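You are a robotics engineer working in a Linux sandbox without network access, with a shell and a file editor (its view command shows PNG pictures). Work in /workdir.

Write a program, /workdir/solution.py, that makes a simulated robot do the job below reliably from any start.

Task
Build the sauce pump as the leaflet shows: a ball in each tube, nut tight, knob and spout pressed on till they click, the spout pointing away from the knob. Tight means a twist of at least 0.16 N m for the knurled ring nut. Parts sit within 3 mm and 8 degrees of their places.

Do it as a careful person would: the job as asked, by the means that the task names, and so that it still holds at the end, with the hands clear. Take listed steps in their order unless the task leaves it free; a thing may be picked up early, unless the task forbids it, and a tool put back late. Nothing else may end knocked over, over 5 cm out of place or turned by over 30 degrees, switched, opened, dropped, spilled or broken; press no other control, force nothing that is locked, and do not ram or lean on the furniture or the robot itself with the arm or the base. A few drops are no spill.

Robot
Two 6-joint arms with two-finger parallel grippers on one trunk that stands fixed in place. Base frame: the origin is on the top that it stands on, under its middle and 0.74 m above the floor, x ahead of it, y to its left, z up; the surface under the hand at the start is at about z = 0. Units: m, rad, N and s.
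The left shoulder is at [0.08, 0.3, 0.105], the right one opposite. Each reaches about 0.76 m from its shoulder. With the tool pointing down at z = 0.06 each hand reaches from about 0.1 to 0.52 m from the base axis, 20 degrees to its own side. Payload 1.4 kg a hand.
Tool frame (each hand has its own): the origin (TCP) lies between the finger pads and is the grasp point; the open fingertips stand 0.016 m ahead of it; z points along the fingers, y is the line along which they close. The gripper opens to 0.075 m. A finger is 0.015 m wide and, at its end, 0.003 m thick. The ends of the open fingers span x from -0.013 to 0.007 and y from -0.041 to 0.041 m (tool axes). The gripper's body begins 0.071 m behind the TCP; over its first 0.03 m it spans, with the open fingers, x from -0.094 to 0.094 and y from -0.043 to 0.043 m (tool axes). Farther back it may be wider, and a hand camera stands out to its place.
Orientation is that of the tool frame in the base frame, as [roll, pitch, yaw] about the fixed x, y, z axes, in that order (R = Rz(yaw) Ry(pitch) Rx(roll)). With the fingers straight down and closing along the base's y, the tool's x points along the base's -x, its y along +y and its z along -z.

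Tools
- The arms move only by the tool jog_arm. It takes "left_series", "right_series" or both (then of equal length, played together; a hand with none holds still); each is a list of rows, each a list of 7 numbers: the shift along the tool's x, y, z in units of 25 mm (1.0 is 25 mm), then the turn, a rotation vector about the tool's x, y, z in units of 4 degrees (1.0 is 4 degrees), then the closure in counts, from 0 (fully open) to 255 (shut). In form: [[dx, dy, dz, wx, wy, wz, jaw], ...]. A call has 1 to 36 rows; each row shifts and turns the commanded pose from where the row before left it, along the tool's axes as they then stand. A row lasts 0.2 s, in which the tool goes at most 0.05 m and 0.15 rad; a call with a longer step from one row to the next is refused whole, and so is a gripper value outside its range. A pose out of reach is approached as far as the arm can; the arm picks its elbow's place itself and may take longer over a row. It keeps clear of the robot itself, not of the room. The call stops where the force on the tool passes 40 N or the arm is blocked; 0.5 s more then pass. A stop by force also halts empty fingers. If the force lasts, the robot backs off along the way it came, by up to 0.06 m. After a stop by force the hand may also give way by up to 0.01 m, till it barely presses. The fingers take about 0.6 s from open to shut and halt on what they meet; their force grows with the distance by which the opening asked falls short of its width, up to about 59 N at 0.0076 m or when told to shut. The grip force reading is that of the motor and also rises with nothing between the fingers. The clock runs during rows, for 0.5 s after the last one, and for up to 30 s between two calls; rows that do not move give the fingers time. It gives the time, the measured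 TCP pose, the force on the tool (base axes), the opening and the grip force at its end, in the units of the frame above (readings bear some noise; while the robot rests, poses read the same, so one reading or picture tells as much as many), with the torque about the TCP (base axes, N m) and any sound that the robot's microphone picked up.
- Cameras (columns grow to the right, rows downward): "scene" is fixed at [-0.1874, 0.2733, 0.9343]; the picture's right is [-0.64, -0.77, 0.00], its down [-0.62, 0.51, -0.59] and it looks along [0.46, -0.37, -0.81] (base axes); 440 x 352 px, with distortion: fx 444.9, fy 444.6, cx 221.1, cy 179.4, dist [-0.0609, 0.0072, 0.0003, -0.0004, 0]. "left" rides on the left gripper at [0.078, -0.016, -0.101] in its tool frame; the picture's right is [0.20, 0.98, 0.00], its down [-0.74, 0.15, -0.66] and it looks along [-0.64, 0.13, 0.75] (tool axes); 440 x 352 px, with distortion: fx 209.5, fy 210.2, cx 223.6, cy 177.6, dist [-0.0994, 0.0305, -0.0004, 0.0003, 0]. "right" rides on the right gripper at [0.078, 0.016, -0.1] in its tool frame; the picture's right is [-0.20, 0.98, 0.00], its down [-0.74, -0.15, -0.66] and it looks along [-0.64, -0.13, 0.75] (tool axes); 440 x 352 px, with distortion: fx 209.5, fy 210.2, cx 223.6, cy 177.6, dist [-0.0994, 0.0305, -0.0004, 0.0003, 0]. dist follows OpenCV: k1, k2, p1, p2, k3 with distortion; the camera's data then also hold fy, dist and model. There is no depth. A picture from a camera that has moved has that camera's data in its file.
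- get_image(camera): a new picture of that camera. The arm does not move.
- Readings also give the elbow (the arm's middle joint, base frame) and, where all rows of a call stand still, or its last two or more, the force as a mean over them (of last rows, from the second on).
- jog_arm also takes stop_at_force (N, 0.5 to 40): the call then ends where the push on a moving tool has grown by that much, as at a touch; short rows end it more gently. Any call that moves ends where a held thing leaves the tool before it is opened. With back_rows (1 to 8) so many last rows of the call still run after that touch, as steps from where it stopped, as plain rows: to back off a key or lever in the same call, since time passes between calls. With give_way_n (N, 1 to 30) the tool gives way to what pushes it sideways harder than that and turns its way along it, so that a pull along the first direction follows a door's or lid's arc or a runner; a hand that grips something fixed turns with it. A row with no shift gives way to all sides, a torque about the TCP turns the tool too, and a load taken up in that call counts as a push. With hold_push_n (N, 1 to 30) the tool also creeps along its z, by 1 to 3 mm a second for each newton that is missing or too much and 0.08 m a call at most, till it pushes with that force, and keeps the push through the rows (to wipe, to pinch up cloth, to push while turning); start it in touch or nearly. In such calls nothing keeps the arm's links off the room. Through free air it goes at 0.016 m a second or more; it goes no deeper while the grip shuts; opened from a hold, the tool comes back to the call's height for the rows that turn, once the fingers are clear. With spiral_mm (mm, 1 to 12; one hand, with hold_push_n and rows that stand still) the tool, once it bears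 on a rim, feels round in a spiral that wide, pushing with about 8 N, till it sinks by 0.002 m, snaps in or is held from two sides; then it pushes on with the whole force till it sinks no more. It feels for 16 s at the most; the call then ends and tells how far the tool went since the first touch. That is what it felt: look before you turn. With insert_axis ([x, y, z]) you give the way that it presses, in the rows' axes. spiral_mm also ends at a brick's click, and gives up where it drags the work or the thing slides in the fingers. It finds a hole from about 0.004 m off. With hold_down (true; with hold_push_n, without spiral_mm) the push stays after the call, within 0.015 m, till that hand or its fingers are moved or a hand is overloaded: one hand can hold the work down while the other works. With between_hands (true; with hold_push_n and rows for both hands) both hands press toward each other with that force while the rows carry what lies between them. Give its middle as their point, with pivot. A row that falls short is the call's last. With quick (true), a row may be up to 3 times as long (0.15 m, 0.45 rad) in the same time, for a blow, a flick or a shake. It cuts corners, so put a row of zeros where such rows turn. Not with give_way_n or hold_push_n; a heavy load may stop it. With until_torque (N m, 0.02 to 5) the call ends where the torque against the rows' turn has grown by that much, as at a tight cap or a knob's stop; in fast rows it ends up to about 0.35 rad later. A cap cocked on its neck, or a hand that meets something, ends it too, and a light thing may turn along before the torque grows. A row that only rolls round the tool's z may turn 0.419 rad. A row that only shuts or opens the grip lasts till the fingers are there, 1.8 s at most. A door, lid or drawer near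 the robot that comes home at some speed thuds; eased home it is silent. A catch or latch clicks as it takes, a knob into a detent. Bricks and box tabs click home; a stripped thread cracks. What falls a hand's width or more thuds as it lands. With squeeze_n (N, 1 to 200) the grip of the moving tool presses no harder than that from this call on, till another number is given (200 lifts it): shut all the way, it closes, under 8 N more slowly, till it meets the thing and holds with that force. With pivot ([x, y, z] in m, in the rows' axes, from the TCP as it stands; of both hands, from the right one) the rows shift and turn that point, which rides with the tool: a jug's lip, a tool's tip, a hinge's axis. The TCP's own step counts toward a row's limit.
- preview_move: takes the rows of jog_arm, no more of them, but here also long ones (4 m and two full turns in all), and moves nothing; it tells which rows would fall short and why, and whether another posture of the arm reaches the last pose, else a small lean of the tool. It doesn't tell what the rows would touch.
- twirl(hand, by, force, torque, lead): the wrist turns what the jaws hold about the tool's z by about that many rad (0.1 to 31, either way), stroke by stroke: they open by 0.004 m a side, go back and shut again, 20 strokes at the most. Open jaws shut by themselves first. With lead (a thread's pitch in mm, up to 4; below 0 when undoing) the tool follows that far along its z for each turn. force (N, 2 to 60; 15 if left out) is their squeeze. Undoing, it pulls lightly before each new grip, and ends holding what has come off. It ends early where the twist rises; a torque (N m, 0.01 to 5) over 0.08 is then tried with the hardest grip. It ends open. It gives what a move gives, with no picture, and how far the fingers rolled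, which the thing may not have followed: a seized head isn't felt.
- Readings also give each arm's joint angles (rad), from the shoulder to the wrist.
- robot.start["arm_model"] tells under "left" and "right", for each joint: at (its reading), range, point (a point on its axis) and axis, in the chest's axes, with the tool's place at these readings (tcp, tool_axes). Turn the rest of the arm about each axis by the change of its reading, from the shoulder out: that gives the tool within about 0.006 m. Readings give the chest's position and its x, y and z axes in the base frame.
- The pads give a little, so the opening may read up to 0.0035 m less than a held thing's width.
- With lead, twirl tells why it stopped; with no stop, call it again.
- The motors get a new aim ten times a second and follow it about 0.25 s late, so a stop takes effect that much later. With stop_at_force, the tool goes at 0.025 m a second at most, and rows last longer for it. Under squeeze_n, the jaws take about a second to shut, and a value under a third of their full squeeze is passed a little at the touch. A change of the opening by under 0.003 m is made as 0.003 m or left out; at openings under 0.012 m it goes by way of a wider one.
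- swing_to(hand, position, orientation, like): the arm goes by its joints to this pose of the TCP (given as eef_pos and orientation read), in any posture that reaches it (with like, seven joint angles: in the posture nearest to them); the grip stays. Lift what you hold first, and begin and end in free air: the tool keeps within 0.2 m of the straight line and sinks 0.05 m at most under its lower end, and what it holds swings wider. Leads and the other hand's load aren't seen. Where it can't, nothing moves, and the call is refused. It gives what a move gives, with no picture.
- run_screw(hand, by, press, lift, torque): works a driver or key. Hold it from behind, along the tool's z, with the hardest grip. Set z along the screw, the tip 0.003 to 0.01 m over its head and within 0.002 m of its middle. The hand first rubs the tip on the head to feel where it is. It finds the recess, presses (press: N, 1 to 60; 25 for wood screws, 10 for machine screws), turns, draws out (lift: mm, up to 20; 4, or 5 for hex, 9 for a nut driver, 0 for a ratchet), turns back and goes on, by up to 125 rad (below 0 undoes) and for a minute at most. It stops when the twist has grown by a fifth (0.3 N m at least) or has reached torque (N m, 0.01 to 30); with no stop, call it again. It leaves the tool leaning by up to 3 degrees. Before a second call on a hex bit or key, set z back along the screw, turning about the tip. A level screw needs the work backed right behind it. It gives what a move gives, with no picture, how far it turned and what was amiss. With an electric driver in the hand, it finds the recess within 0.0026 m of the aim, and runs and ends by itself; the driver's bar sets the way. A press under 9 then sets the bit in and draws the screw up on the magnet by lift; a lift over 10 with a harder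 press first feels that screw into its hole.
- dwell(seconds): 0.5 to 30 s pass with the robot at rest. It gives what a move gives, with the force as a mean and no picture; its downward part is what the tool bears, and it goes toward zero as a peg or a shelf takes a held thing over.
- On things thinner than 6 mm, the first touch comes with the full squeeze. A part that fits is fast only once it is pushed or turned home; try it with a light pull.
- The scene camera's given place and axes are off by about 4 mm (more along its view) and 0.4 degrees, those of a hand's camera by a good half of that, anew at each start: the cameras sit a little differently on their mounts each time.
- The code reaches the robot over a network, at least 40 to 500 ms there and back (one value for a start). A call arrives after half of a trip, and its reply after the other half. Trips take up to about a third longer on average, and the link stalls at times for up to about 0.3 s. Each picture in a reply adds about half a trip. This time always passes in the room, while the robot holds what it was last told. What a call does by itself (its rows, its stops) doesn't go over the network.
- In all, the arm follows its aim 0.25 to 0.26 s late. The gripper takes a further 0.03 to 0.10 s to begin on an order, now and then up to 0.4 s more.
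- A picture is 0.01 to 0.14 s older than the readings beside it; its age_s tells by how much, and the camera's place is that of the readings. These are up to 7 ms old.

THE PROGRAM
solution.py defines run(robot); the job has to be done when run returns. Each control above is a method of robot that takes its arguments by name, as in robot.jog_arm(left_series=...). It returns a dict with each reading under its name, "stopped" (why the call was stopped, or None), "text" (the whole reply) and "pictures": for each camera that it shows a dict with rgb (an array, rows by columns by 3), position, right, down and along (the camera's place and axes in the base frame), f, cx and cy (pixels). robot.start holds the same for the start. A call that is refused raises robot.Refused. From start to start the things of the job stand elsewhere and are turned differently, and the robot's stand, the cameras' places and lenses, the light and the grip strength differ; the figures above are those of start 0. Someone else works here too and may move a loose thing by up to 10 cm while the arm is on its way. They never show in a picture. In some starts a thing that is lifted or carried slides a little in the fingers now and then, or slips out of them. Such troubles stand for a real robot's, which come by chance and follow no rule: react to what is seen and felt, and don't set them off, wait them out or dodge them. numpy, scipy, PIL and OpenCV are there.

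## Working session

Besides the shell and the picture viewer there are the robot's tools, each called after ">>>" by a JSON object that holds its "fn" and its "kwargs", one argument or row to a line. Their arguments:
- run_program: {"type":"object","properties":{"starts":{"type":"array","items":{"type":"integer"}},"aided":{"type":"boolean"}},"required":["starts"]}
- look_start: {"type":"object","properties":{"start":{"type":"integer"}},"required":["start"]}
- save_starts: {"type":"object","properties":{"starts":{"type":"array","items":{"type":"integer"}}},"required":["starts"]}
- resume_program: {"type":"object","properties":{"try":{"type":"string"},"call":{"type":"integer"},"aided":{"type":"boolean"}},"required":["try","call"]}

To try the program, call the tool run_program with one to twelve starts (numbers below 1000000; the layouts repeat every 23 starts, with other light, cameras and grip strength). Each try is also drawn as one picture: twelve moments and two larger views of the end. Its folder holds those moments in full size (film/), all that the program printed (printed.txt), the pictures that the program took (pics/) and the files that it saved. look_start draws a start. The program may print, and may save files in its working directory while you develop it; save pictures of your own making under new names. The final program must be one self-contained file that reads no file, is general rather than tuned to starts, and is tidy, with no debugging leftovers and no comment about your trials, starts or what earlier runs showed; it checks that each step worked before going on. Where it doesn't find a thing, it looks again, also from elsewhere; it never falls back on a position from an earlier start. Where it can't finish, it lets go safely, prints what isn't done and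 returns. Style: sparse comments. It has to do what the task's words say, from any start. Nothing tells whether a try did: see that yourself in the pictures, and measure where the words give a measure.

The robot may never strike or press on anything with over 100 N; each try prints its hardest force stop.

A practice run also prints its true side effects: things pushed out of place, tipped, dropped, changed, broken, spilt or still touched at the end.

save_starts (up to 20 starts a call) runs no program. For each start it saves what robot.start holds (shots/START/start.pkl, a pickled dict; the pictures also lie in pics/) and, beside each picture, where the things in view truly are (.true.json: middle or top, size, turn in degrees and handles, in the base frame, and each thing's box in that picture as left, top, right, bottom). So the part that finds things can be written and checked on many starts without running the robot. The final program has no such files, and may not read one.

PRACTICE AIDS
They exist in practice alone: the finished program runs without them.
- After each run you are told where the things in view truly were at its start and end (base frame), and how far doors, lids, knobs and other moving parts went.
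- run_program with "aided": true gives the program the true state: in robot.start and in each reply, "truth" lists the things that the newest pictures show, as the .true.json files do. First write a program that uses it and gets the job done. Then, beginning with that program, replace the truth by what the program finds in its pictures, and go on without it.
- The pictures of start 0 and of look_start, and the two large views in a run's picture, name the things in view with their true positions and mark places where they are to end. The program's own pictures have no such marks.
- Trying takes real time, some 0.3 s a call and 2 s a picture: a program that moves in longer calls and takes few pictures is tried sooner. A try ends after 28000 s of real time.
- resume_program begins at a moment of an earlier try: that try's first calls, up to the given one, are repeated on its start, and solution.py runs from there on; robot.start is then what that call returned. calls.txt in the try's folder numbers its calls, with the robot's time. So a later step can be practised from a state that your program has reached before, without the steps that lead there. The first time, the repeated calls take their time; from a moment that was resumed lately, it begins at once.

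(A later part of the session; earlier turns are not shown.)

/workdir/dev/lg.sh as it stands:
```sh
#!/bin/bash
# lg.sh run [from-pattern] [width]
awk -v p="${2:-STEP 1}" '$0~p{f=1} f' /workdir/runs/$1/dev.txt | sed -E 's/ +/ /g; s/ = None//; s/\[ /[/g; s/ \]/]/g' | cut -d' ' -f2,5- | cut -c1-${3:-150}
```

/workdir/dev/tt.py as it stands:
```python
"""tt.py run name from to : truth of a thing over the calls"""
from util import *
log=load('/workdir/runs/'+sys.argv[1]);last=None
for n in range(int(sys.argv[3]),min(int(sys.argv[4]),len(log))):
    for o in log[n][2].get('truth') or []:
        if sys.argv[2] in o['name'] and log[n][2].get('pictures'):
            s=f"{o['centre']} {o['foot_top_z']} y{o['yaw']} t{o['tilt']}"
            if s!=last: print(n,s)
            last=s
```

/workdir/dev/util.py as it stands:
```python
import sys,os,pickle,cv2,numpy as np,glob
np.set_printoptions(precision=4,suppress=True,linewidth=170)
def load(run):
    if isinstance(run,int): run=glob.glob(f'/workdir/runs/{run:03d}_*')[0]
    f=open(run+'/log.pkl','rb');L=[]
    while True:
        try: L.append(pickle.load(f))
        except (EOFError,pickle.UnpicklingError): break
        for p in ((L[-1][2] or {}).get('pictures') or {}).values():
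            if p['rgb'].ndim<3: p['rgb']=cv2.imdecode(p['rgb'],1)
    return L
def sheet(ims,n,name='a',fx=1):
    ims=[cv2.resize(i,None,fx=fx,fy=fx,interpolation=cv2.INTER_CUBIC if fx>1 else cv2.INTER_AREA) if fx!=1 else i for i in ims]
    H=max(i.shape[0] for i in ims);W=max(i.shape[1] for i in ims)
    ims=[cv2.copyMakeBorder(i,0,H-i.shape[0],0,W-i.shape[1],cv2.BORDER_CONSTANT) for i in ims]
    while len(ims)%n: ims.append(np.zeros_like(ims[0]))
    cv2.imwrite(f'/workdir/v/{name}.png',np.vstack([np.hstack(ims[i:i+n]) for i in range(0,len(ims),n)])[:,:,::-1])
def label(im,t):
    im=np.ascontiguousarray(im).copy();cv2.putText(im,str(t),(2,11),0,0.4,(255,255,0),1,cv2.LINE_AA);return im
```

>>> {"fn": "run_program", "kwargs": {
  "starts": [357,358,359,360,361,362,363,364,365,366,367,347],
  "aided": true
}}

```text
start 357: the program ran to its end; ended at 1316 s after 687 calls; force stops 0; side effects: none; picture: runs/048_start357/film.png
truly, at the start (base frame, m): sauce crock middle [0.359, -0.17, 0.055], turned -75.0 degrees; pump body middle [0.29, -0.027, 0.065], turned 29.0 degrees; valve ball middle [0.467, -0.26, 0.007], turned 58.0 degrees; pump spring middle [0.189, -0.147, 0.025], turned -80.0 degrees; plunger middle [0.409, 0.046, 0.058], turned -53.0 degrees; pump lid middle [0.372, 0.235, 0.009], turned -3.0 degrees; portion collar middle [0.234, -0.222, 0.007], turned 6.0 degrees; portion collar middle [0.239, -0.292, 0.007], turned 153.0 degrees; knurled ring nut middle [0.221, 0.044, 0.012], turned -32.0 degrees; pump knob middle [0.524, -0.301, 0.016], turned -75.0 degrees; pump spout middle [0.559, -0.45, 0.013], turned -64.0 degrees; parts board middle [0.429, -0.425, 0.014], turned -75.0 degrees; leaflet middle [0.637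, -0.093, 0.133], turned -75.0 degrees
truly, at the end (base frame, m): sauce crock middle [0.359, -0.17, 0.055], turned -75.0 degrees; pump body middle [0.359, -0.171, 0.073], turned -77.0 degrees; plunger middle [0.352, -0.141, 0.148], turned -71.0 degrees; pump lid middle [0.36, -0.171, 0.119], turned -76.0 degrees; portion collar middle [0.352, -0.141, 0.166], turned -69.0 degrees; portion collar middle [0.352, -0.141, 0.153], turned 98.0 degrees; knurled ring nut middle [0.352, -0.141, 0.134], turned -75.0 degrees; pump knob middle [0.352, -0.141, 0.209], turned -58.0 degrees; pump spout middle [0.375, -0.235, 0.158], turned -76.0 degrees; parts board middle [0.429, -0.425, 0.014], turned -75.0 degrees
cpu 159 calls 687 ['3:crock has moved']

start 358: the program ran to its end; ended at 1305 s after 611 calls; force stops 0; side effects: none; picture: runs/048_start358/film.png
truly, at the start (base frame, m): sauce crock middle [0.259, -0.068, 0.055], turned 48.0 degrees; pump body middle [0.246, 0.116, 0.065], turned -135.0 degrees; valve ball middle [0.246, -0.431, 0.007], turned 173.0 degrees; valve ball middle [0.481, -0.466, 0.017], turned 49.0 degrees; pump spring middle [0.165, -0.326, 0.025], turned 124.0 degrees; plunger middle [0.335, 0.052, 0.058], turned -67.0 degrees; pump lid middle [0.321, 0.278, 0.009], turned 111.0 degrees; portion collar middle [0.278, -0.392, 0.013], turned -119.0 degrees; portion collar middle [0.332, -0.513, 0.007], turned -47.0 degrees; knurled ring nut middle [0.12, 0.073, 0.012], turned 26.0 degrees; pump knob middle [0.254, -0.263, 0.016], turned -108.0 degrees; pump spout middle [0.381, -0.2, 0.013], turned -41.0 degrees; parts board middle [0.392, -0.4, 0.014], turned -46.0 degrees; leaflet middle [0.637, -0.023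, 0.133], turned -75.0 degrees
truly, at the end (base frame, m): sauce crock middle [0.259, -0.068, 0.055], turned 48.0 degrees; pump lid middle [0.26, -0.068, 0.119], turned -134.0 degrees; portion collar middle [0.279, -0.047, 0.153], turned 23.0 degrees; portion collar middle [0.279, -0.047, 0.166], turned 46.0 degrees; knurled ring nut middle [0.279, -0.047, 0.134], turned -11.0 degrees; pump knob middle [0.279, -0.047, 0.209], turned -127.0 degrees; pump spout middle [0.212, -0.116, 0.158], turned -134.0 degrees; parts board middle [0.392, -0.4, 0.014], turned -46.0 degrees
cpu 187 calls 611 ['5:plunger has moved']

start 359: the program ran to its end; ended at 1249 s after 657 calls; force stops 0; side effects: none; picture: runs/048_start359/film.png
truly, at the start (base frame, m): sauce crock middle [0.3, -0.13, 0.055], turned 136.0 degrees; pump body middle [0.121, 0.064, 0.065], turned -148.0 degrees; valve ball middle [0.309, -0.252, 0.007], turned -75.0 degrees; valve ball middle [0.413, -0.488, 0.017], turned 72.0 degrees; pump spring middle [0.607, -0.316, 0.025], turned 67.0 degrees; plunger middle [0.305, 0.064, 0.058], turned -39.0 degrees; pump lid middle [0.397, 0.304, 0.009], turned -32.0 degrees; portion collar middle [0.372, -0.529, 0.007], turned 117.0 degrees; portion collar middle [0.173, -0.171, 0.007], turned -41.0 degrees; knurled ring nut middle [0.163, -0.028, 0.012], turned 32.0 degrees; pump knob middle [0.524, -0.23, 0.016], turned -75.0 degrees; pump spout middle [0.322, -0.39, 0.013], turned -9.0 degrees; parts board middle [0.429, -0.355, 0.014], turned -75.0 degrees; leaflet middle [0.637, -0.023, 0.133], turned -75.0 degrees
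truly, at the end (base frame, m): sauce crock middle [0.3, -0.13, 0.055], turned 136.0 degrees; plunger middle [0.321, -0.151, 0.148], turned -49.0 degrees; pump lid middle [0.3, -0.132, 0.119], turned 135.0 degrees; portion collar middle [0.322, -0.151, 0.153], turned -159.0 degrees; portion collar middle [0.321, -0.151, 0.166], turned -139.0 degrees; knurled ring nut middle [0.321, -0.151, 0.134], turned 19.0 degrees; pump knob middle [0.321, -0.151, 0.209], turned -43.0 degrees; pump spout middle [0.252, -0.083, 0.158], turned 136.0 degrees; parts board middle [0.429, -0.355, 0.014], turned -75.0 degrees
cpu 147 calls 657 ['4:spring has moved']

start 360: the program ran to its end; ended at 1730 s after 796 calls; force stops 1, the hardest at 40 N; side effects: none; picture: runs/048_start360/film.png
truly, at the start (base frame, m): sauce crock middle [0.177, -0.086, 0.055], turned 47.0 degrees; pump body middle [0.147, 0.106, 0.065], turned -45.0 degrees; valve ball middle [0.356, -0.196, 0.007], turned 119.0 degrees; valve ball middle [0.526, -0.507, 0.007], turned -104.0 degrees; pump spring middle [0.429, -0.273, 0.035], turned 10.0 degrees; plunger middle [0.331, 0.073, 0.058], turned -57.0 degrees; pump lid middle [0.444, 0.325, 0.009], turned 12.0 degrees; portion collar middle [0.576, -0.31, 0.007], turned 70.0 degrees; portion collar middle [0.248, -0.427, 0.007], turned 167.0 degrees; knurled ring nut middle [0.245, 0.061, 0.012], turned -109.0 degrees; pump knob middle [0.524, -0.23, 0.016], turned -75.0 degrees; pump spout middle [0.364, -0.105, 0.011], turned -52.0 degrees; parts board middle [0.471, -0.388, 0.014], turned -65.0 degrees; leaflet middle [0.637, -0.023, 0.133], turned -75.0 degrees
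truly, at the end (base frame, m): sauce crock middle [0.177, -0.086, 0.055], turned 47.0 degrees; pump body middle [0.176, -0.087, 0.073], turned -135.0 degrees; plunger middle [0.198, -0.066, 0.148], turned -54.0 degrees; pump lid middle [0.177, -0.085, 0.119], turned -135.0 degrees; portion collar middle [0.198, -0.065, 0.166], turned 138.0 degrees; portion collar middle [0.198, -0.066, 0.153], turned -77.0 degrees; knurled ring nut middle [0.198, -0.065, 0.134], turned -140.0 degrees; pump knob middle [0.198, -0.066, 0.209], turned -18.0 degrees; pump spout middle [0.131, -0.135, 0.158], turned -133.0 degrees; parts board middle [0.471, -0.387, 0.014], turned -65.0 degrees
cpu 179 calls 796 ['4:spring has moved', '12:right arm stopped in row 4 (right hand):']

start 361: the program ran to its end; ended at 1813 s after 835 calls; force stops 0; side effects: none; picture: runs/048_start361/film.png
truly, at the start (base frame, m): sauce crock middle [0.18, -0.136, 0.055], turned -93.0 degrees; pump body middle [0.261, 0.0, 0.065], turned -68.0 degrees; valve ball middle [0.395, -0.156, 0.007], turned -17.0 degrees; valve ball middle [0.396, -0.392, 0.017], turned -165.0 degrees; pump spring middle [0.227, -0.397, 0.025], turned 118.0 degrees; plunger middle [0.357, 0.025, 0.058], turned -86.0 degrees; pump lid middle [0.383, 0.189, 0.009], turned 32.0 degrees; portion collar middle [0.538, -0.354, 0.007], turned 106.0 degrees; knurled ring nut middle [0.21, 0.127, 0.012], turned 69.0 degrees; pump knob middle [0.314, -0.207, 0.016], turned 76.0 degrees; pump spout middle [0.478, -0.457, 0.015], turned -88.0 degrees; parts board middle [0.411, -0.464, 0.014], turned -71.0 degrees; leaflet middle [0.637, -0.093, 0.133], turned -75.0 degrees
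truly, at the end (base frame, m): sauce crock middle [0.18, -0.136, 0.055], turned -93.0 degrees; pump body middle [0.18, -0.135, 0.073], turned 86.0 degrees; plunger middle [0.178, -0.166, 0.148], turned -85.0 degrees; pump lid middle [0.179, -0.137, 0.119], turned 85.0 degrees; portion collar middle [0.178, -0.166, 0.166], turned 35.0 degrees; portion collar middle [0.178, -0.166, 0.153], turned 176.0 degrees; knurled ring nut middle [0.178, -0.166, 0.134], turned 35.0 degrees; pump knob middle [0.178, -0.166, 0.209], turned 98.0 degrees; pump spout middle [0.184, -0.069, 0.158], turned 86.0 degrees; parts board middle [0.411, -0.464, 0.014], turned -71.0 degrees
cpu 215 calls 835 ['10:collar is not in its place', '10:fingers missed the collar']

start 362: the program ran to its end; ended at 1218 s after 650 calls; force stops 0; side effects: none; picture: runs/048_start362/film.png
truly, at the start (base frame, m): sauce crock middle [0.296, -0.088, 0.055], turned 58.0 degrees; pump body middle [0.181, 0.007, 0.065], turned 16.0 degrees; valve ball middle [0.31, -0.455, 0.007], turned 111.0 degrees; valve ball middle [0.455, -0.508, 0.007], turned 137.0 degrees; pump spring middle [0.412, -0.116, 0.025], turned -132.0 degrees; plunger middle [0.337, 0.086, 0.058], turned -91.0 degrees; pump lid middle [0.365, 0.277, 0.009], turned 127.0 degrees; portion collar middle [0.319, -0.358, 0.017], turned -153.0 degrees; portion collar middle [0.367, -0.244, 0.017], turned 77.0 degrees; knurled ring nut middle [0.097, 0.12, 0.012], turned 145.0 degrees; pump knob middle [0.534, -0.249, 0.016], turned -57.0 degrees; pump spout middle [0.38, -0.213, 0.011], turned -162.0 degrees; parts board middle [0.403, -0.364, 0.014], turned -58.0 degrees; leaflet middle [0.637, -0.023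, 0.133], turned -75.0 degrees
truly, at the end (base frame, m): sauce crock middle [0.296, -0.088, 0.055], turned 57.0 degrees; plunger middle [0.279, -0.112, 0.148], turned -101.0 degrees; pump lid middle [0.296, -0.086, 0.119], turned 57.0 degrees; portion collar middle [0.28, -0.112, 0.153], turned -109.0 degrees; portion collar middle [0.279, -0.111, 0.166], turned 133.0 degrees; knurled ring nut middle [0.28, -0.112, 0.134], turned 89.0 degrees; pump knob middle [0.279, -0.112, 0.209], turned -16.0 degrees; pump spout middle [0.332, -0.03, 0.158], turned 57.0 degrees; parts board middle [0.403, -0.364, 0.014], turned -58.0 degrees
cpu 167 calls 650 []

start 363: the program ran to its end; ended at 1317 s after 673 calls; force stops 0; side effects: none; picture: runs/048_start363/film.png
truly, at the start (base frame, m): sauce crock middle [0.248, -0.154, 0.055], turned -137.0 degrees; pump body middle [0.211, -0.011, 0.065], turned -116.0 degrees; valve ball middle [0.346, -0.168, 0.007], turned 14.0 degrees; pump spring middle [0.44, -0.24, 0.025], turned -101.0 degrees; plunger middle [0.302, -0.052, 0.058], turned -78.0 degrees; pump lid middle [0.403, 0.164, 0.009], turned 173.0 degrees; portion collar middle [0.558, -0.344, 0.007], turned -61.0 degrees; portion collar middle [0.403, -0.282, 0.007], turned -1.0 degrees; knurled ring nut middle [0.19, 0.096, 0.012], turned 146.0 degrees; pump knob middle [0.499, -0.32, 0.016], turned -71.0 degrees; pump spout middle [0.48, -0.448, 0.02], turned 177.0 degrees; parts board middle [0.392, -0.45, 0.014], turned -53.0 degrees; leaflet middle [0.637, -0.093, 0.133], turned -75.0 degrees
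truly, at the end (base frame, m): sauce crock middle [0.248, -0.154, 0.055], turned -137.0 degrees; pump body middle [0.248, -0.154, 0.073], turned -139.0 degrees; plunger middle [0.271, -0.134, 0.148], turned -88.0 degrees; pump lid middle [0.249, -0.153, 0.119], turned -139.0 degrees; portion collar middle [0.271, -0.134, 0.166], turned -17.0 degrees; portion collar middle [0.271, -0.134, 0.153], turned 42.0 degrees; knurled ring nut middle [0.271, -0.134, 0.134], turned 117.0 degrees; pump knob middle [0.271, -0.134, 0.209], turned -32.0 degrees; pump spout middle [0.199, -0.198, 0.158], turned -138.0 degrees; parts board middle [0.391, -0.45, 0.014], turned -53.0 degrees
cpu 124 calls 673 []

start 364: the program ran to its end; ended at 1386 s after 629 calls; force stops 0; side effects: none; picture: runs/048_start364/film.png
truly, at the start (base frame, m): sauce crock middle [0.172, -0.026, 0.055], turned -58.0 degrees; pump body middle [0.266, -0.183, 0.065], turned -156.0 degrees; valve ball middle [0.471, -0.238, 0.007], turned 16.0 degrees; valve ball middle [0.466, -0.271, 0.017], turned 140.0 degrees; pump spring middle [0.242, -0.466, 0.025], turned 76.0 degrees; plunger middle [0.314, 0.111, 0.058], turned -91.0 degrees; pump lid middle [0.42, 0.24, 0.009], turned -95.0 degrees; portion collar middle [0.288, -0.358, 0.007], turned -5.0 degrees; portion collar middle [0.502, -0.381, 0.017], turned 143.0 degrees; knurled ring nut middle [0.255, 0.2, 0.012], turned -173.0 degrees; pump knob middle [0.363, -0.239, 0.016], turned -106.0 degrees; pump spout middle [0.514, -0.521, 0.016], turned 45.0 degrees; parts board middle [0.471, -0.391, 0.014], turned -69.0 degrees; leaflet middle [0.637, -0.023, 0.133], turned -75.0 degrees
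truly, at the end (base frame, m): sauce crock middle [0.172, -0.026, 0.055], turned -58.0 degrees; pump lid middle [0.173, -0.026, 0.119], turned -57.0 degrees; portion collar middle [0.156, -0.001, 0.153], turned 96.0 degrees; portion collar middle [0.156, -0.001, 0.166], turned -78.0 degrees; knurled ring nut middle [0.156, -0.001, 0.134], turned 170.0 degrees; pump knob middle [0.156, -0.001, 0.209], turned -36.0 degrees; pump spout middle [0.209, -0.082, 0.158], turned -57.0 degrees; parts board middle [0.471, -0.391, 0.014], turned -69.0 degrees
cpu 144 calls 629 []

start 365: the program ran to its end; ended at 1591 s after 757 calls; force stops 0; side effects: none; picture: runs/048_start365/film.png
truly, at the start (base frame, m): sauce crock middle [0.295, -0.054, 0.055], turned 132.0 degrees; pump body middle [0.153, 0.013, 0.065], turned -70.0 degrees; valve ball middle [0.355, -0.381, 0.007], turned 160.0 degrees; valve ball middle [0.518, -0.386, 0.017], turned -19.0 degrees; pump spring middle [0.333, -0.55, 0.025], turned 158.0 degrees; plunger middle [0.303, 0.062, 0.058], turned -53.0 degrees; pump lid middle [0.428, 0.344, 0.009], turned 147.0 degrees; portion collar middle [0.4, -0.146, 0.007], turned 123.0 degrees; portion collar middle [0.29, -0.495, 0.007], turned 129.0 degrees; knurled ring nut middle [0.091, 0.114, 0.012], turned -27.0 degrees; pump knob middle [0.488, -0.212, 0.016], turned 54.0 degrees; pump spout middle [0.22, -0.22, 0.013], turned 65.0 degrees; parts board middle [0.459, -0.391, 0.014], turned -63.0 degrees; leaflet middle [0.637, -0.023, 0.133], turned -75.0 degrees
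truly, at the end (base frame, m): sauce crock middle [0.295, -0.054, 0.055], turned 132.0 degrees; plunger middle [0.276, -0.032, 0.148], turned -50.0 degrees; pump lid middle [0.295, -0.056, 0.119], turned -50.0 degrees; portion collar middle [0.276, -0.032, 0.166], turned 146.0 degrees; portion collar middle [0.276, -0.032, 0.153], turned -137.0 degrees; knurled ring nut middle [0.276, -0.032, 0.134], turned -81.0 degrees; pump knob middle [0.276, -0.032, 0.209], turned 97.0 degrees; pump spout middle [0.338, -0.106, 0.158], turned -51.0 degrees; parts board middle [0.459, -0.391, 0.014], turned -63.0 degrees
cpu 148 calls 757 []

start 366: the program ran to its end; ended at 1331 s after 597 calls; force stops 0; side effects: none; picture: runs/048_start366/film.png
truly, at the start (base frame, m): sauce crock middle [0.276, -0.091, 0.055], turned -135.0 degrees; pump body middle [0.212, 0.139, 0.065], turned -37.0 degrees; valve ball middle [0.573, -0.282, 0.007], turned -23.0 degrees; valve ball middle [0.367, -0.524, 0.007], turned 88.0 degrees; pump spring middle [0.234, 0.023, 0.025], turned -145.0 degrees; plunger middle [0.287, 0.048, 0.058], turned -53.0 degrees; pump lid middle [0.358, 0.229, 0.009], turned 122.0 degrees; portion collar middle [0.297, -0.344, 0.007], turned 171.0 degrees; portion collar middle [0.401, -0.455, 0.013], turned -18.0 degrees; knurled ring nut middle [0.122, -0.007, 0.012], turned 160.0 degrees; pump knob middle [0.312, -0.245, 0.016], turned -21.0 degrees; pump spout middle [0.398, -0.363, 0.03], turned 151.0 degrees; parts board middle [0.449, -0.375, 0.014], turned -66.0 degrees; leaflet middle [0.637, -0.023, 0.133], turned -75.0 degrees
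truly, at the end (base frame, m): sauce crock middle [0.276, -0.091, 0.055], turned -136.0 degrees; pump body middle [0.277, -0.091, 0.073], turned 42.0 degrees; valve ball middle [0.253, -0.112, 0.031], turned -128.0 degrees; plunger middle [0.254, -0.112, 0.148], turned -70.0 degrees; pump lid middle [0.276, -0.091, 0.119], turned 43.0 degrees; portion collar middle [0.254, -0.112, 0.153], turned -117.0 degrees; portion collar middle [0.254, -0.112, 0.166], turned -41.0 degrees; knurled ring nut middle [0.254, -0.112, 0.134], turned 102.0 degrees; pump knob middle [0.254, -0.112, 0.209], turned 39.0 degrees; pump spout middle [0.325, -0.046, 0.158], turned 43.0 degrees; parts board middle [0.449, -0.375, 0.014], turned -66.0 degrees
cpu 140 calls 597 ['10:and can take the collar to its place', '10:and can take the collar to its place', '10:and can take the collar to its place']

start 367: the program ran to its end; ended at 1839 s after 888 calls; force stops 0; side effects: none; picture: runs/048_start367/film.png
truly, at the start (base frame, m): sauce crock middle [0.245, -0.175, 0.055], turned -146.0 degrees; pump body middle [0.319, -0.024, 0.065], turned 137.0 degrees; valve ball middle [0.387, -0.442, 0.007], turned 53.0 degrees; valve ball middle [0.18, -0.083, 0.007], turned -44.0 degrees; pump spring middle [0.425, -0.339, 0.035], turned -21.0 degrees; plunger middle [0.325, 0.105, 0.058], turned -75.0 degrees; pump lid middle [0.351, 0.262, 0.009], turned 120.0 degrees; portion collar middle [0.193, -0.475, 0.007], turned -120.0 degrees; portion collar middle [0.552, -0.301, 0.007], turned 38.0 degrees; knurled ring nut middle [0.237, 0.131, 0.012], turned 120.0 degrees; pump knob middle [0.524, -0.23, 0.016], turned -75.0 degrees; pump spout middle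 [0.403, -0.402, 0.025], turned 147.0 degrees; parts board middle [0.465, -0.378, 0.014], turned -66.0 degrees; leaflet middle [0.637, -0.023, 0.133], turned -75.0 degrees
truly, at the end (base frame, m): sauce crock middle [0.245, -0.175, 0.055], turned -147.0 degrees; pump body middle [0.243, -0.176, 0.073], turned -149.0 degrees; plunger middle [0.27, -0.16, 0.148], turned -106.0 degrees; pump lid middle [0.245, -0.175, 0.119], turned -149.0 degrees; portion collar middle [0.27, -0.16, 0.153], turned 39.0 degrees; portion collar middle [0.27, -0.16, 0.166], turned 72.0 degrees; knurled ring nut middle [0.27, -0.16, 0.134], turned 88.0 degrees; pump knob middle [0.27, -0.16, 0.209], turned -48.0 degrees; pump spout middle [0.187, -0.21, 0.158], turned -149.0 degrees; parts board middle [0.464, -0.378, 0.014], turned -66.0 degrees
cpu 177 calls 888 ['1:body has moved']

start 347: the program ran to its end; ended at 783 s after 335 calls; force stops 0; side effects: none; picture: runs/048_start347/film.png
truly, at the start (base frame, m): sauce crock middle [0.491, 0.14, 0.055], turned -137.0 degrees; pump body middle [0.688, 0.406, 0.065], turned -103.0 degrees; valve ball middle [0.346, 0.283, 0.007], turned 72.0 degrees; pump spring middle [0.158, 0.259, 0.025], turned -152.0 degrees; plunger middle [0.639, 0.244, 0.058], turned 164.0 degrees; pump lid middle [0.824, 0.197, 0.009], turned 120.0 degrees; portion collar middle [0.325, -0.044, 0.007], turned -8.0 degrees; portion collar middle [0.375, 0.214, 0.007], turned 76.0 degrees; knurled ring nut middle [0.486, 0.305, 0.012], turned -125.0 degrees; pump knob middle [0.368, 0.011, 0.016], turned -135.0 degrees; pump spout middle [0.245, 0.311, 0.013], turned -150.0 degrees; parts board middle [0.217, 0.067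, 0.014], turned -158.0 degrees; leaflet middle [0.543, -0.142, 0.133], turned -165.0 degrees
truly, at the end (base frame, m): sauce crock middle [0.491, 0.14, 0.055], turned -137.0 degrees; pump body middle [0.49, 0.14, 0.073], turned 44.0 degrees; pump spring middle [0.44, 0.134, 0.033], turned -22.0 degrees; plunger middle [0.639, 0.244, 0.058], turned 164.0 degrees; pump lid middle [0.824, 0.197, 0.009], turned 120.0 degrees; portion collar middle [0.325, -0.044, 0.007], turned -8.0 degrees; portion collar middle [0.375, 0.214, 0.007], turned 76.0 degrees; knurled ring nut middle [0.486, 0.305, 0.012], turned -125.0 degrees; pump knob middle [0.368, 0.011, 0.016], turned -135.0 degrees; pump spout middle [0.245, 0.311, 0.013], turned -150.0 degrees; leaflet middle [0.543, -0.142, 0.133], turned -165.0 degrees
failed spring
cpu 105 calls 335 ['2:nut has moved', '2:spout has moved', '4:left hand meets something', '4:left hand meets something', '4:spring is not in its tube', '4:spring has moved', '4:spring is not quite where it was', '4:fingers missed the spring']
```

```bash
cd /workdir; dev/lg.sh 048_start347 "STEP 4" 175 | head -150
```

```text
176 ==== STEP 4 spring
178 plan spring seat 6 = (left T[1.2 0.7 46.4]l150y-150 . 0.046 seat 2) T[1.2 0.7 46.4]l150y-150
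178 > pick left spring T[1.2 0.7 46.4]l150y-150 . 0.046
180 REFIT spring 0.08>0.77 [-0.4 -5.5 0.4 -0.1 -0.1 0.]
180 look left spring = True boar+67 spou+55 P0
180 reconsider spring = False
181 reach T[168. 262.3 75.7]l150y-155 0.002 miss [1.2 -0.6 1.] bias [0. 0. 0. 0. 0. 0.]
182 REFIT spring 0.67>0.84 [-0.2 -0.3 -0.1 0.2 -0. 0.]
182 look left spring = True boar+65 spou+61 spri+67/0.5mm P0
183 reach T[157.8 256.7 56.4]l150y-155 0.001 miss [0.4 0. -0.1] bias [0. 0. 0. 0. 0. 0.]
184 REFIT spring 0.34>0.63 [-0.8 -0.5 -0.3 0. 0. 0.]
184 look left spring = True boar+72 spou+56 spri+34/0.3mm P0
185 set_jaw 0 25 w 25.2
187 look left spring boar+71 P0 held T[-22.5 -0. 41.]l150y-146
187 plan spring seat 20 = (left T[1.1 0.7 46.7]l150y-150 . 0.000 seat 2) T[1.1 0.7 46.7]l150y-150
187 > lower left seat 2
189 look left spring leaf+86 boar+76 croc+87 knob+57 body+47 plun+69 coll+74 P67 held T[-22.5 -0. 41.]l150y-146
193 reach T[466.2 118.9 189.8]l150y-78 0.001 miss [-0.8 2. -4.6] bias [4. 14. 3. 18. 24. 2.]
194 look left spring leaf+86 boar+76 croc+88 knob+58 body+48 plun+67 coll+71 P67 held T[-22.5 -0. 41.]l150y-146
197 !! reach the left hand meets something
197 TROUBLE the left hand meets something
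200 look left spring = True croc+33 lid+53 plun+49 nut+55 coll+70 spri+26/1.0mm P25 held T[-21.9 -0. 41.7]l149y-146
200 plan spring seat 20 = (left T[2. 1.2 47.]l149y-150 . 0.000 seat 10) T[2. 1.2 47.]l149y-150
200 > lower left seat 10
202 look left spring leaf+93 boar+75 croc+87 knob+63 body+35 plun+69 nut+62 coll+81 spou+55 P61 held T[-21.9 -0. 41.7]l149y-146
206 reach T[464.8 116.1 190.1]l149y42 0.001 miss [-1. -0.8 -5.6] bias [2. 12. 6. 12. -49. 1.]
207 look left spring leaf+94 boar+75 croc+87 knob+62 body+34 plun+70 nut+60 coll+83 spou+53 P62 held T[-21.9 -0. 41.7]l149y-146
208 !! reach the left hand meets something
208 TROUBLE the left hand meets something
211 look left spring croc+41 lid+54 plun+44 nut+55 coll+71 P31 held T[-21.9 -0. 41.7]l149y-146
211 REFIT spring 0.23>0.57 [-8.2 0.3 2.4 -0.4 -5.1 -0.3]
211 plan spring seat 20 = (left T[1. 0.8 53.3]l144y-150 . 0.000 seat 1) T[1. 0.8 53.3]l144y-150
211 > lower left seat 1
213 look left spring leaf+89 boar+76 croc+82 knob+62 body+44 plun+73 coll+72 P69 held T[-30.1 0.3 44.1]l144y-145
214 reach T[466.6 119. 196.5]l144y-93 0.001 miss [-0.2 -0.4 -0.4] bias [0. 1. 1. 1. -6. 0.]
215 look left spring leaf+91 boar+76 croc+78 knob+60 body+44 plun+69 coll+74 P68 held T[-30.1 0.3 44.1]l144y-145
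215 > sink left seat 1 0.018 0.003
215 height left seat 1 = 0.030
216 height left seat 1 = 0.030
218 wiggle left T[466.6 119.1 195.]l144y-93 0.002 0 0 2
218 height left seat 1 = 0.030
219 height left seat 1 = 0.030
221 wiggle left T[466.6 119.1 195.2]l144y-93 0.003 0 0.100 3
221 height left seat 1 = 0.029
222 height left seat 1 = 0.030
224 wiggle left T[466.6 119.1 195.2]l144y-93 0.001 0.070 0 4
224 height left seat 1 = 0.029
225 height left seat 1 = 0.029
227 wiggle left T[466.6 119.1 194.5]l144y-93 0.003 0.100 0.100 4
227 height left seat 1 = 0.030
228 height left seat 1 = 0.030
228 sink left seat 1 0.018 0.003 = False
230 look left spring leaf+92 boar+76 croc+88 knob+60 body+49 plun+72 coll+75 P77 held T[-30.1 0.3 44.1]l144y-145
232 reach T[466.5 119.4 196.4]l144y-93 0.001 miss [0.2 -0.1 -0.9] bias [-1. -3. 5. 1. -2. -1.]
233 look left spring leaf+93 boar+76 croc+88 knob+63 body+45 plun+73 coll+71 P75 held T[-30.1 0.3 44.1]l144y-145
233 > sink left seat 1 0.018 0.003
233 height left seat 1 = 0.030
234 height left seat 1 = 0.029
236 wiggle left T[466.6 119.4 194.]l144y-94 0.002 0 0 2
236 height left seat 1 = 0.030
237 height left seat 1 = 0.029
238 wiggle left T[466.6 119.4 194.6]l144y-94 0.003 0 0.100 3
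238 height left seat 1 = 0.015
238 sink left seat 1 0.018 0.003 = True
238 > sink left seat 1 0 0.006
238 height left seat 1 = 0.015
239 height left seat 1 = 0.005
239 sink left seat 1 0 0.006 = True
239 > release left 0.034
240 TEXT None ['heard: thud']
240 set_jaw 0.034 w 34.1
241 > peer -0.031
243 look left body = True boar+62 croc+86 knob+44 lid+46 coll+79 body+40/0.3mm P61
243 peer -0.031 = .
243 > peer -0.031
245 look left body = True boar+69 croc+87 knob+65 lid+42 plun+60 nut+46 coll+82 spou+44 body+40/0.1mm P64
245 peer -0.031 = .
245 tube_holds spring -0.031 = False
245 TROUBLE the spring is not in its tube
246 > locate spring . (. 0.130)
246 best_guess spring . spring (. 0.130) . = (0.109 0.652 T[378.6 122. 12.1]l88y132 0.100)
246 plan spring seat 6 = (left T[-1. -5.4 38.7]l98y-100 . 0.038 spare 72) T[-1. -5.4 38.7]l98y-100
246 > pick left spring T[-1. -5.4 38.7]l98y-100 . 0.038
249 look left spring = False boar+59 croc+44 coll+78 spri-1/2.7mm P34
249 !! pick the spring has moved
249 TROUBLE the spring has moved
250 > look_over spring T[415.3 155.8 14.]l92y132
252 look left spring = False leaf+96 boar+71 croc+63 knob+71 coll+71 coll+71 spri-7/3.2mm P44
252 look_over spring T[415.3 155.8 14.]l92y132 = False
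252 > locate spring . (. 0.130)
252 best_guess spring . spring (. 0.130) . = (0.000 0.000 None 0.000)
254 look left None leaf+97 boar+68 croc+46 knob+60 lid+37 nut+57 coll+70 coll+70 P33
254 best_guess spring . spring (. 0.130) . = (0.000 0.000 None 0.000)
256 look left None leaf+95 boar+59 croc+45 knob+68 lid+44 plun+54 nut+61 coll+71 coll+71 spri-10 P41
256 best_guess spring . spring (. 0.130) . = (0.000 0.000 None 0.000)
258 look left None leaf+72 boar+68 croc+41 knob+57 lid+53 plun+63 nut+67 coll+76 spou+56 P35
258 best_guess spring . spring (. 0.130) . = (0.000 0.000 None 0.000)
260 look left None leaf+98 croc+44 knob+67 lid+63 plun+68 nut+54 coll+91 spri-1 P38
260 best_guess spring . spring (. 0.169) . = (0.000 0.000 None 0.000)
262 look left None leaf+88 boar+71 croc+67 lid+38 plun+35 nut+65 coll+82 spou+43 spri-1 P53
262 best_guess spring . spring (. 0.220) . = (0.062 0.087 T[284.5 292.8 12.3]l91y-110 0.100)
264 look left None boar+63 croc+65 knob+54 lid+42 body+34 coll+78 spou+43 spri-0 P51
264 best_guess spring . spring (. 0.286) . = (0.073 0.116 T[284.4 293.6 11.4]l93y-105 0.100)
267 look left None boar+62 croc+56 plun+75 nut+67 spou+34 P46
267 best_guess spring . spring (. 0.371) . = (0.079 0.091 T[284.3 292.9 12.1]l94y-108 0.100)
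270 look left None leaf+95 boar+80 croc+62 knob+76 body+33 coll+74 P47
270 best_guess spring . spring (. 0.483) . = (0.126 0.630 T[420.4 554.5 10.6]l63y67 0.100)
270 plan spring seat 6 = (left T[-1.9 5.8 41.2]l120y108 . 0.046 seat 0) T[-1.9 5.8 41.2]l120y108
270 > pick left spring T[-1.9 5.8 41.2]l120y108 . 0.046
272 REFIT spring 0.03>0.33 [-0.4 -19.5 -1. -14.7 -4.3 23.8]
272 look left spring = True spri-3/4.3mm P0
272 !! pick the spring is not quite where it was
272 TROUBLE the spring is not quite where it was
273 plan spring seat 6 = (left T[-0.8 2.3 38.6]l105y110 . 0.046 seat 0) T[-0.8 2.3 38.6]l105y110
273 > pick left spring T[-0.8 2.3 38.6]l105y110 . 0.046
275 look left spring = True lid+64 spri+33/1.4mm P0
275 best_guess spring . spring (. 0.015) = (0.000 0.000 None 0.000)
275 reconsider spring = False
277 reach T[445.8 538.7 53.4]l164y-170 0.002 miss [-0.2 -1.5 0.8] bias [4. -11. 15. -9. -1. -0.]
278 REFIT spring 0.27>0.40 [-0.9 -0.1 0.2 1.4 -1.9 -1.6]
278 look left spring = True lid+60 spri+27/5.3mm P0
280 reach T[446.6 537. 55.6]l159y-172 0.002 miss [-0.3 0.6 1.2] bias [3. -11. 20. -9. -2. -0.]
281 look left spring = True lid+61 spri+31/1.7mm P0
283 reach T[454.2 537.9 34.9]l159y-172 0.001 miss [-0.4 0.3 0.7] bias [4. -8. 4. 0. -1. 1.]
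284 look left spring lid+66 P0
285 set_jaw 0 25 w 0.0
285 > release left 0.046
286 set_jaw 0.046 w 46.0
286 !! pick the fingers missed the spring
286 TROUBLE the fingers missed the spring
287 > look_over spring T[424.5 534.2 10.4]l54y87
289 look left spring = False lid+58 plun+56 nut+66 spri-1/0.1mm P0
289 look_over spring T[424.5 534.2 10.4]l54y87 = False
289 > locate spring . (. 0.130)
289 best_guess spring . spring (. 0.130) . = (0.000 0.000 None 0.000)
291 look left None spri-0 P0
291 best_guess spring . spring (. 0.130) . = (0.000 0.000 None 0.000)
293 look left None lid+60 plun+74 nut+68 coll+67 spou+38 P0
293 best_guess spring . spring (. 0.130) . = (0.000 0.000 None 0.000)
295 look left None coll+73 spou+48 spri-0 P0
295 best_guess spring . spring (. 0.130) . = (0.000 0.000 None 0.000)
297 look left None lid+54 nut+70 spou+36 spri+29 P0
297 best_guess spring . spring (. 0.169) . = (0.000 0.000 None 0.000)
300 look left None nut+62 coll+82 spou+48 P0
300 best_guess spring . spring (. 0.220) . = (0.000 0.000 None 0.000)
302 look left None croc+32 plun+70 nut+68 coll+74 spou+55 P28
302 best_guess spring . spring (. 0.286) . = (0.072 0.148 T[283.4 311.9 8.6]l42y-159 0.100)
304 look left None boar+67 croc+46 lid+51 plun+66 nut+70 coll+77 spou+47 P42
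304 best_guess spring . spring (. 0.371) . = (0.000 0.000 None 0.000)
306 look left None boar+68 croc+89 knob+69 lid+47 body+36 plun+64 nut+73 coll+74 coll+74 P59
```

```bash
cd /workdir && dev/lg.sh 048_start360 "STEP 12" 175 | grep -n -B25 -A8 "TROUBLE" | head -70
```

```text
1-698 ==== STEP 12 spout turned and clicked on
2-700 plan spout seat 6 = (right T[-0.2 1.8 20.9]l128y-82 . 0.050 seat 1) T[-0.2 1.8 20.9]l128y-82
3-700 > pick right spout T[-0.2 1.8 20.9]l128y-82 . 0.050
4-702 REFIT spout 0.26>0.61 [-1.8 -1.7 2.3 1. -5.6 -1.7]
5-702 look right spout = True leaf+89 croc+37 spou+26/0.2mm P37
6-702 reconsider spout = False
7-703 reach T[341.9 -79.2 33.5]l136y-141 0.002 miss [0.2 0.3 1.4] bias [0. 0. 0. 0. 0. 0.]
8-704 look right spout = True leaf+82 spou+52/0.7mm P0
9-708 reach T[342.2 -79.3 33.5]l136y-141 0.002 miss [-0.5 -0. -1.] bias [-0. -5. -4. 5. 2. -1.]
10-709 look right spout = True leaf+83 spou+53/0.5mm P0
11-710 TEXT stopped in row 4 (right hand): the force on the tool passed its limit at 40 N (the readings are from after the stop); the commanded pose is now the measured one []
12-710 !! reach the right arm stopped in row 4 (right hand): the force on the tool passed its limit at 40 N (the readings are from after the stop); the commanded pose is now the 
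13:710 TROUBLE the right arm stopped in row 4 (right hand): the force on the tool passed its limit at 40 N (the readings are from after the stop); the commanded pose is now the m
14-712 plan spout seat 6 = (right T[-0.1 0.8 20.1]l128y-85 . 0.050 seat 1) T[-0.1 0.8 20.1]l128y-85
15-712 > pick right spout T[-0.1 0.8 20.1]l128y-85 . 0.050
16-714 look right spout = True leaf+88 croc+50 spou+59/0.2mm P50
17-714 reconsider spout = False
18-718 reach T[343.7 -79.5 32.5]l136y-143 0.002 miss [1.2 -1.2 -1.7] bias [0. -6. -4. 8. 2. -0.]
19-719 look right spout = True leaf+83 spou+55/0.7mm P0
20-723 reach T[343.8 -79.6 32.5]l136y-143 0.002 miss [3.8 0.8 4.1] bias [6. -1. 2. -3. 4. 2.]
21-724 look right spout = True leaf+82 spou+53/0.1mm P0
```

```bash
cd /workdir && dev/py tt.py 048_start347 spring 176 250; dev/py tt.py 048_start347 body 176 250; K=spring,body dev/py pn.py 048_start347 180 184 187 189 194 200 211 213 215
```

```text
176 [0.158, 0.259, 0.025] [0.0, 0.05] y-152.0 t0
187 [0.159, 0.258, 0.054] [0.029, 0.079] y-153.0 t0
189 [0.466, 0.126, 0.163] [0.138, 0.188] y-76.0 t0
194 [0.468, 0.122, 0.163] [0.137, 0.189] y-77.0 t3
200 [0.269, 0.387, 0.228] [0.204, 0.252] y-153.0 t62
202 [0.463, 0.117, 0.167] [0.14, 0.193] y42.0 t9
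207 [0.464, 0.117, 0.163] [0.135, 0.19] y42.0 t11
211 [0.272, 0.383, 0.231] [0.208, 0.254] y-151.0 t66
213 [0.466, 0.126, 0.169] [0.143, 0.196] y-92.0 t7
215 [0.467, 0.124, 0.163] [0.136, 0.189] y-93.0 t7
230 [0.468, 0.131, 0.17] [0.141, 0.198] y-92.0 t22
233 [0.468, 0.132, 0.165] [0.137, 0.194] y-93.0 t23
243 [0.44, 0.134, 0.033] [0.004, 0.063] y-22.0 t128
176 [0.49, 0.14, 0.073] [0.008, 0.138] y42.0 t0
211 [0.491, 0.14, 0.073] [0.008, 0.138] y43.0 t0
243 [0.49, 0.14, 0.073] [0.008, 0.138] y44.0 t0
```

View /tmp/cs.png

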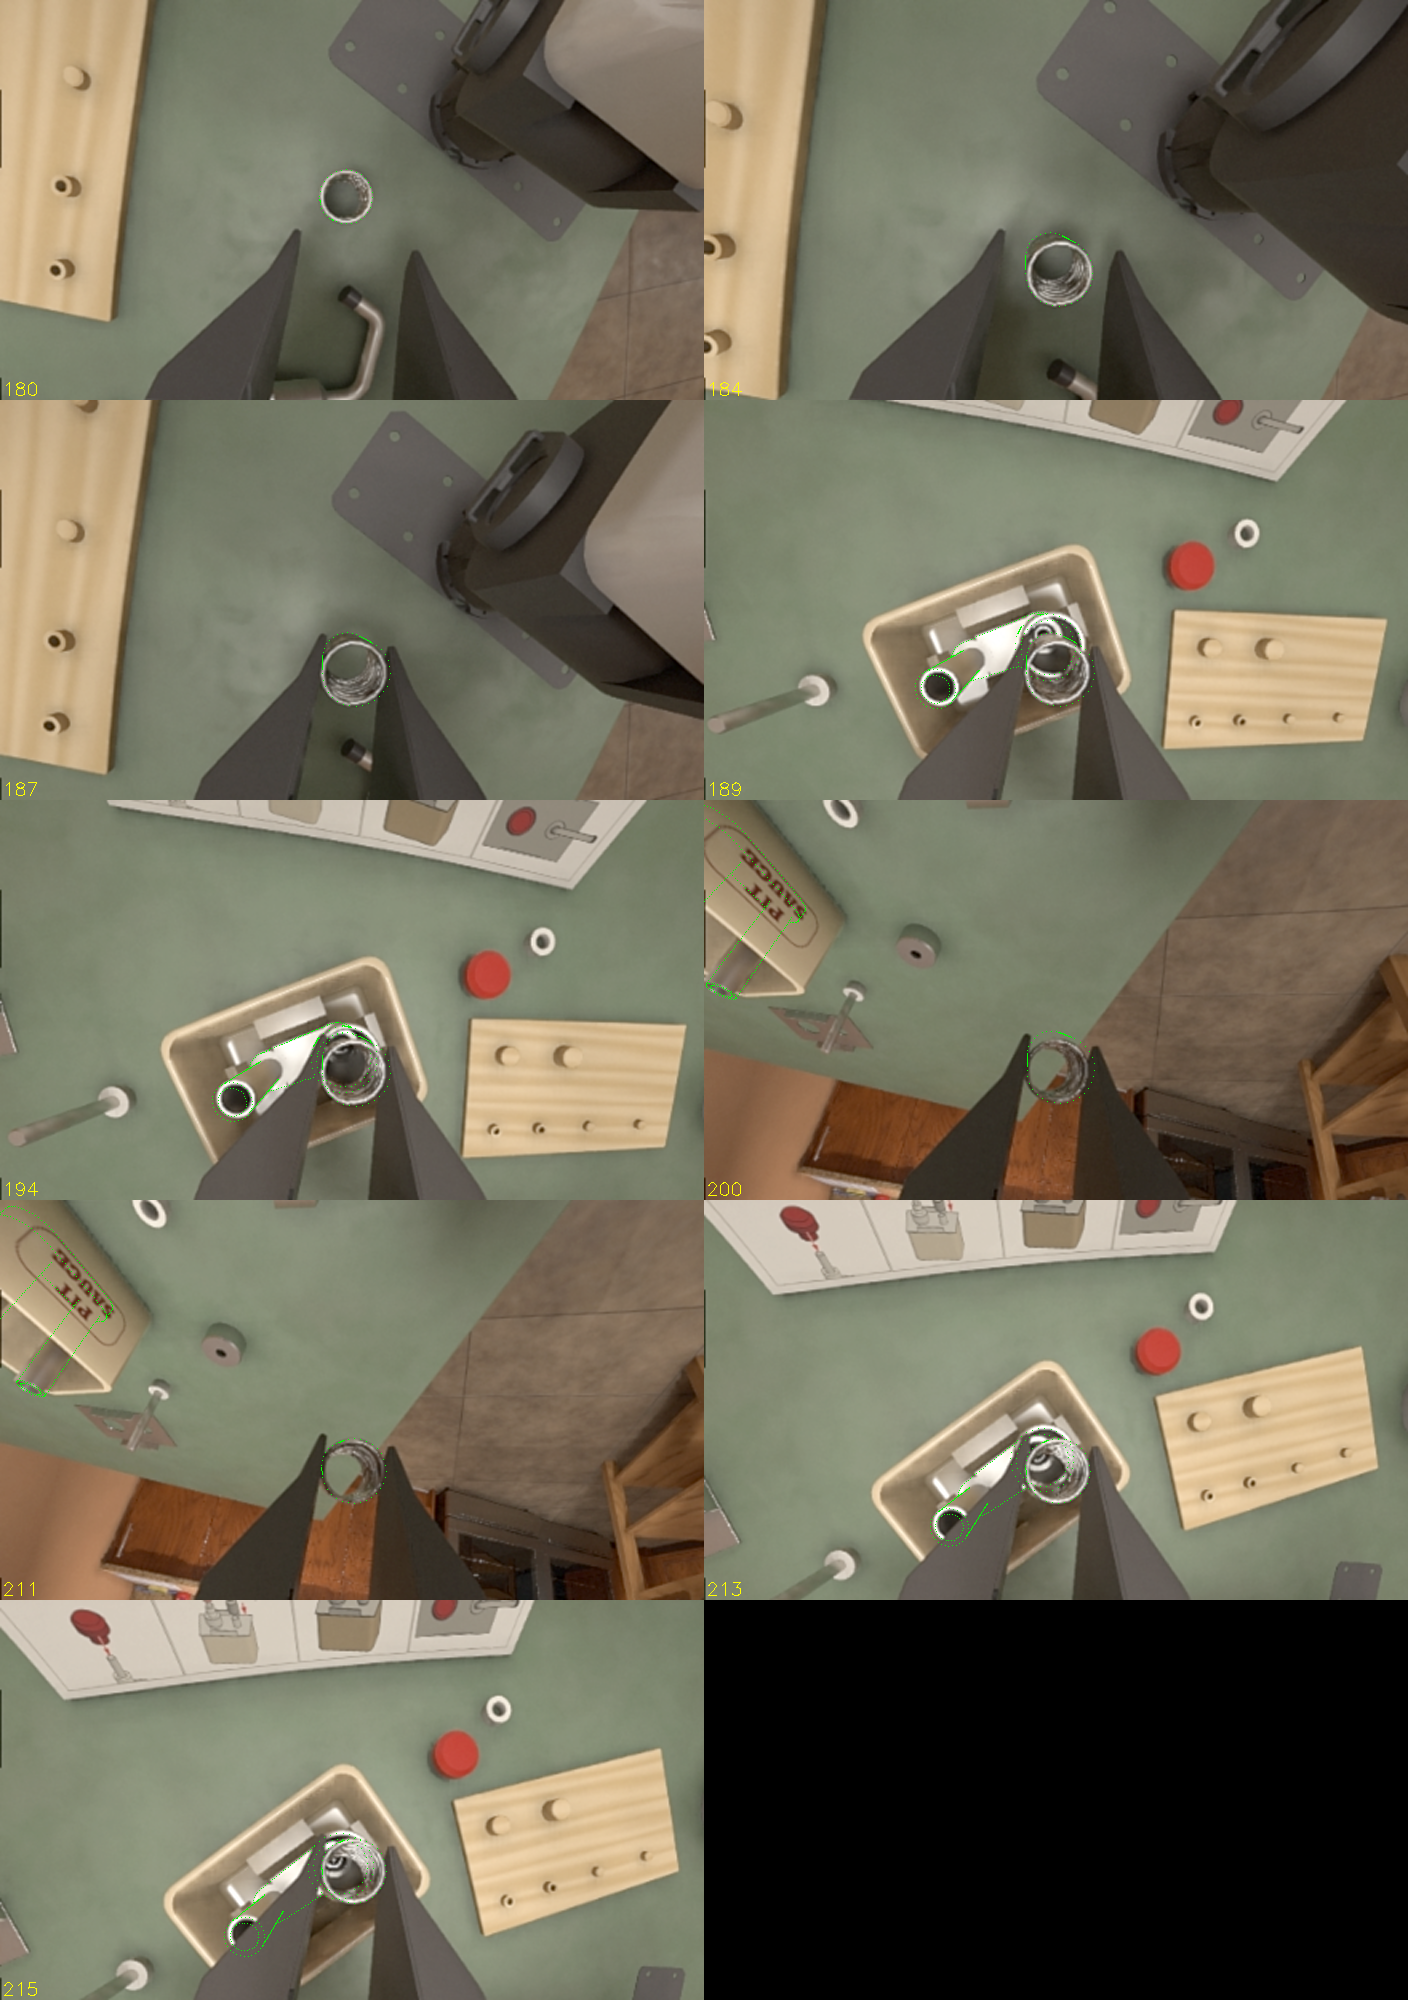

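```bash
cd /workdir && grep -E "spring|things" runs/048_start347/dev.txt | head -12 | cut -c1-900; for r in runs/048_* runs/041_* runs/03[0-9]_*; do [ -f $r/dev.txt ] && grep -h " things " $r/dev.txt | grep -oE "(spring|collar|knob|nut|plunger|ball|body)T\[ *[-0-9.]+ +[-0-9.]+ +[-0-9.]+ *\]l[0-9]+" | sed "s#^#$r #"; done > /tmp/things.txt; wc -l /tmp/things.txt
```

```text
  20   58.0  28.1  > locate spring None
  20   58.0  29.1   best_guess spring . spring None . = (0.654 0.640 T[154.9 257.6   5. ]l0y-5 0.000)
  22   75.0  31.1  things ['leafletT[ 537.8 -143.8    0.2]l0y-165', 'boardT[214.2  66.7   0.2]l0y-158', 'crockT[490.  136.8  -0.5]l0y-138', 'knobT[364.6   9.5   0.3]l0y-42', 'lidT[822.8 193.5  -0.1]l0y119', 'bodyT[691.1 404.5   0.2]l0y-103', 'plungerT[640.2 241.2   0.1]l0y55', 'nutT[485.6 304.3   1. ]l0y102', 'collarT[372.3 212.6   0.1]l0y29', 'collarT[322.1 -45.5  -0.1]l0y-60', 'spoutT[287.8 293.2  26.7]l109y-152', 'springT[154.9 257.6  10. ]l0y-5', 'ballT[344.4 281.6   0. ]l0y-112', 'ballT[ 74.4 -11.8   0. ]l0y-179']
 176  406.0  62.7  ==== STEP 4 spring
 178  408.4  63.5  plan spring seat 6 = (left T[ 1.2  0.7 46.4]l150y-150 . 0.046 seat 2) T[ 1.2  0.7 46.4]l150y-150
 178  408.4  63.5  > pick left spring T[ 1.2  0.7 46.4]l150y-150 . 0.046
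 180  418.7  65.5    REFIT spring 0.08>0.77 [-0.4 -5.5  0.4 -0.1 -0.1  0. ]
 180  418.7  65.5   look left spring = True  boar+67 spou+55  P0
 180  418.7  65.5   reconsider spring = False
 182  422.0  65.6    REFIT spring 0.67>0.84 [-0.2 -0.3 -0.1  0.2 -0.   0. ]
 182  422.0  65.6   look left spring = True  boar+65 spou+61 spri+67/0.5mm P0
 184  425.0  65.8    REFIT spring 0.34>0.63 [-0.8 -0.5 -0.3  0.   0.   0. ]
558 /tmp/things.txt
```

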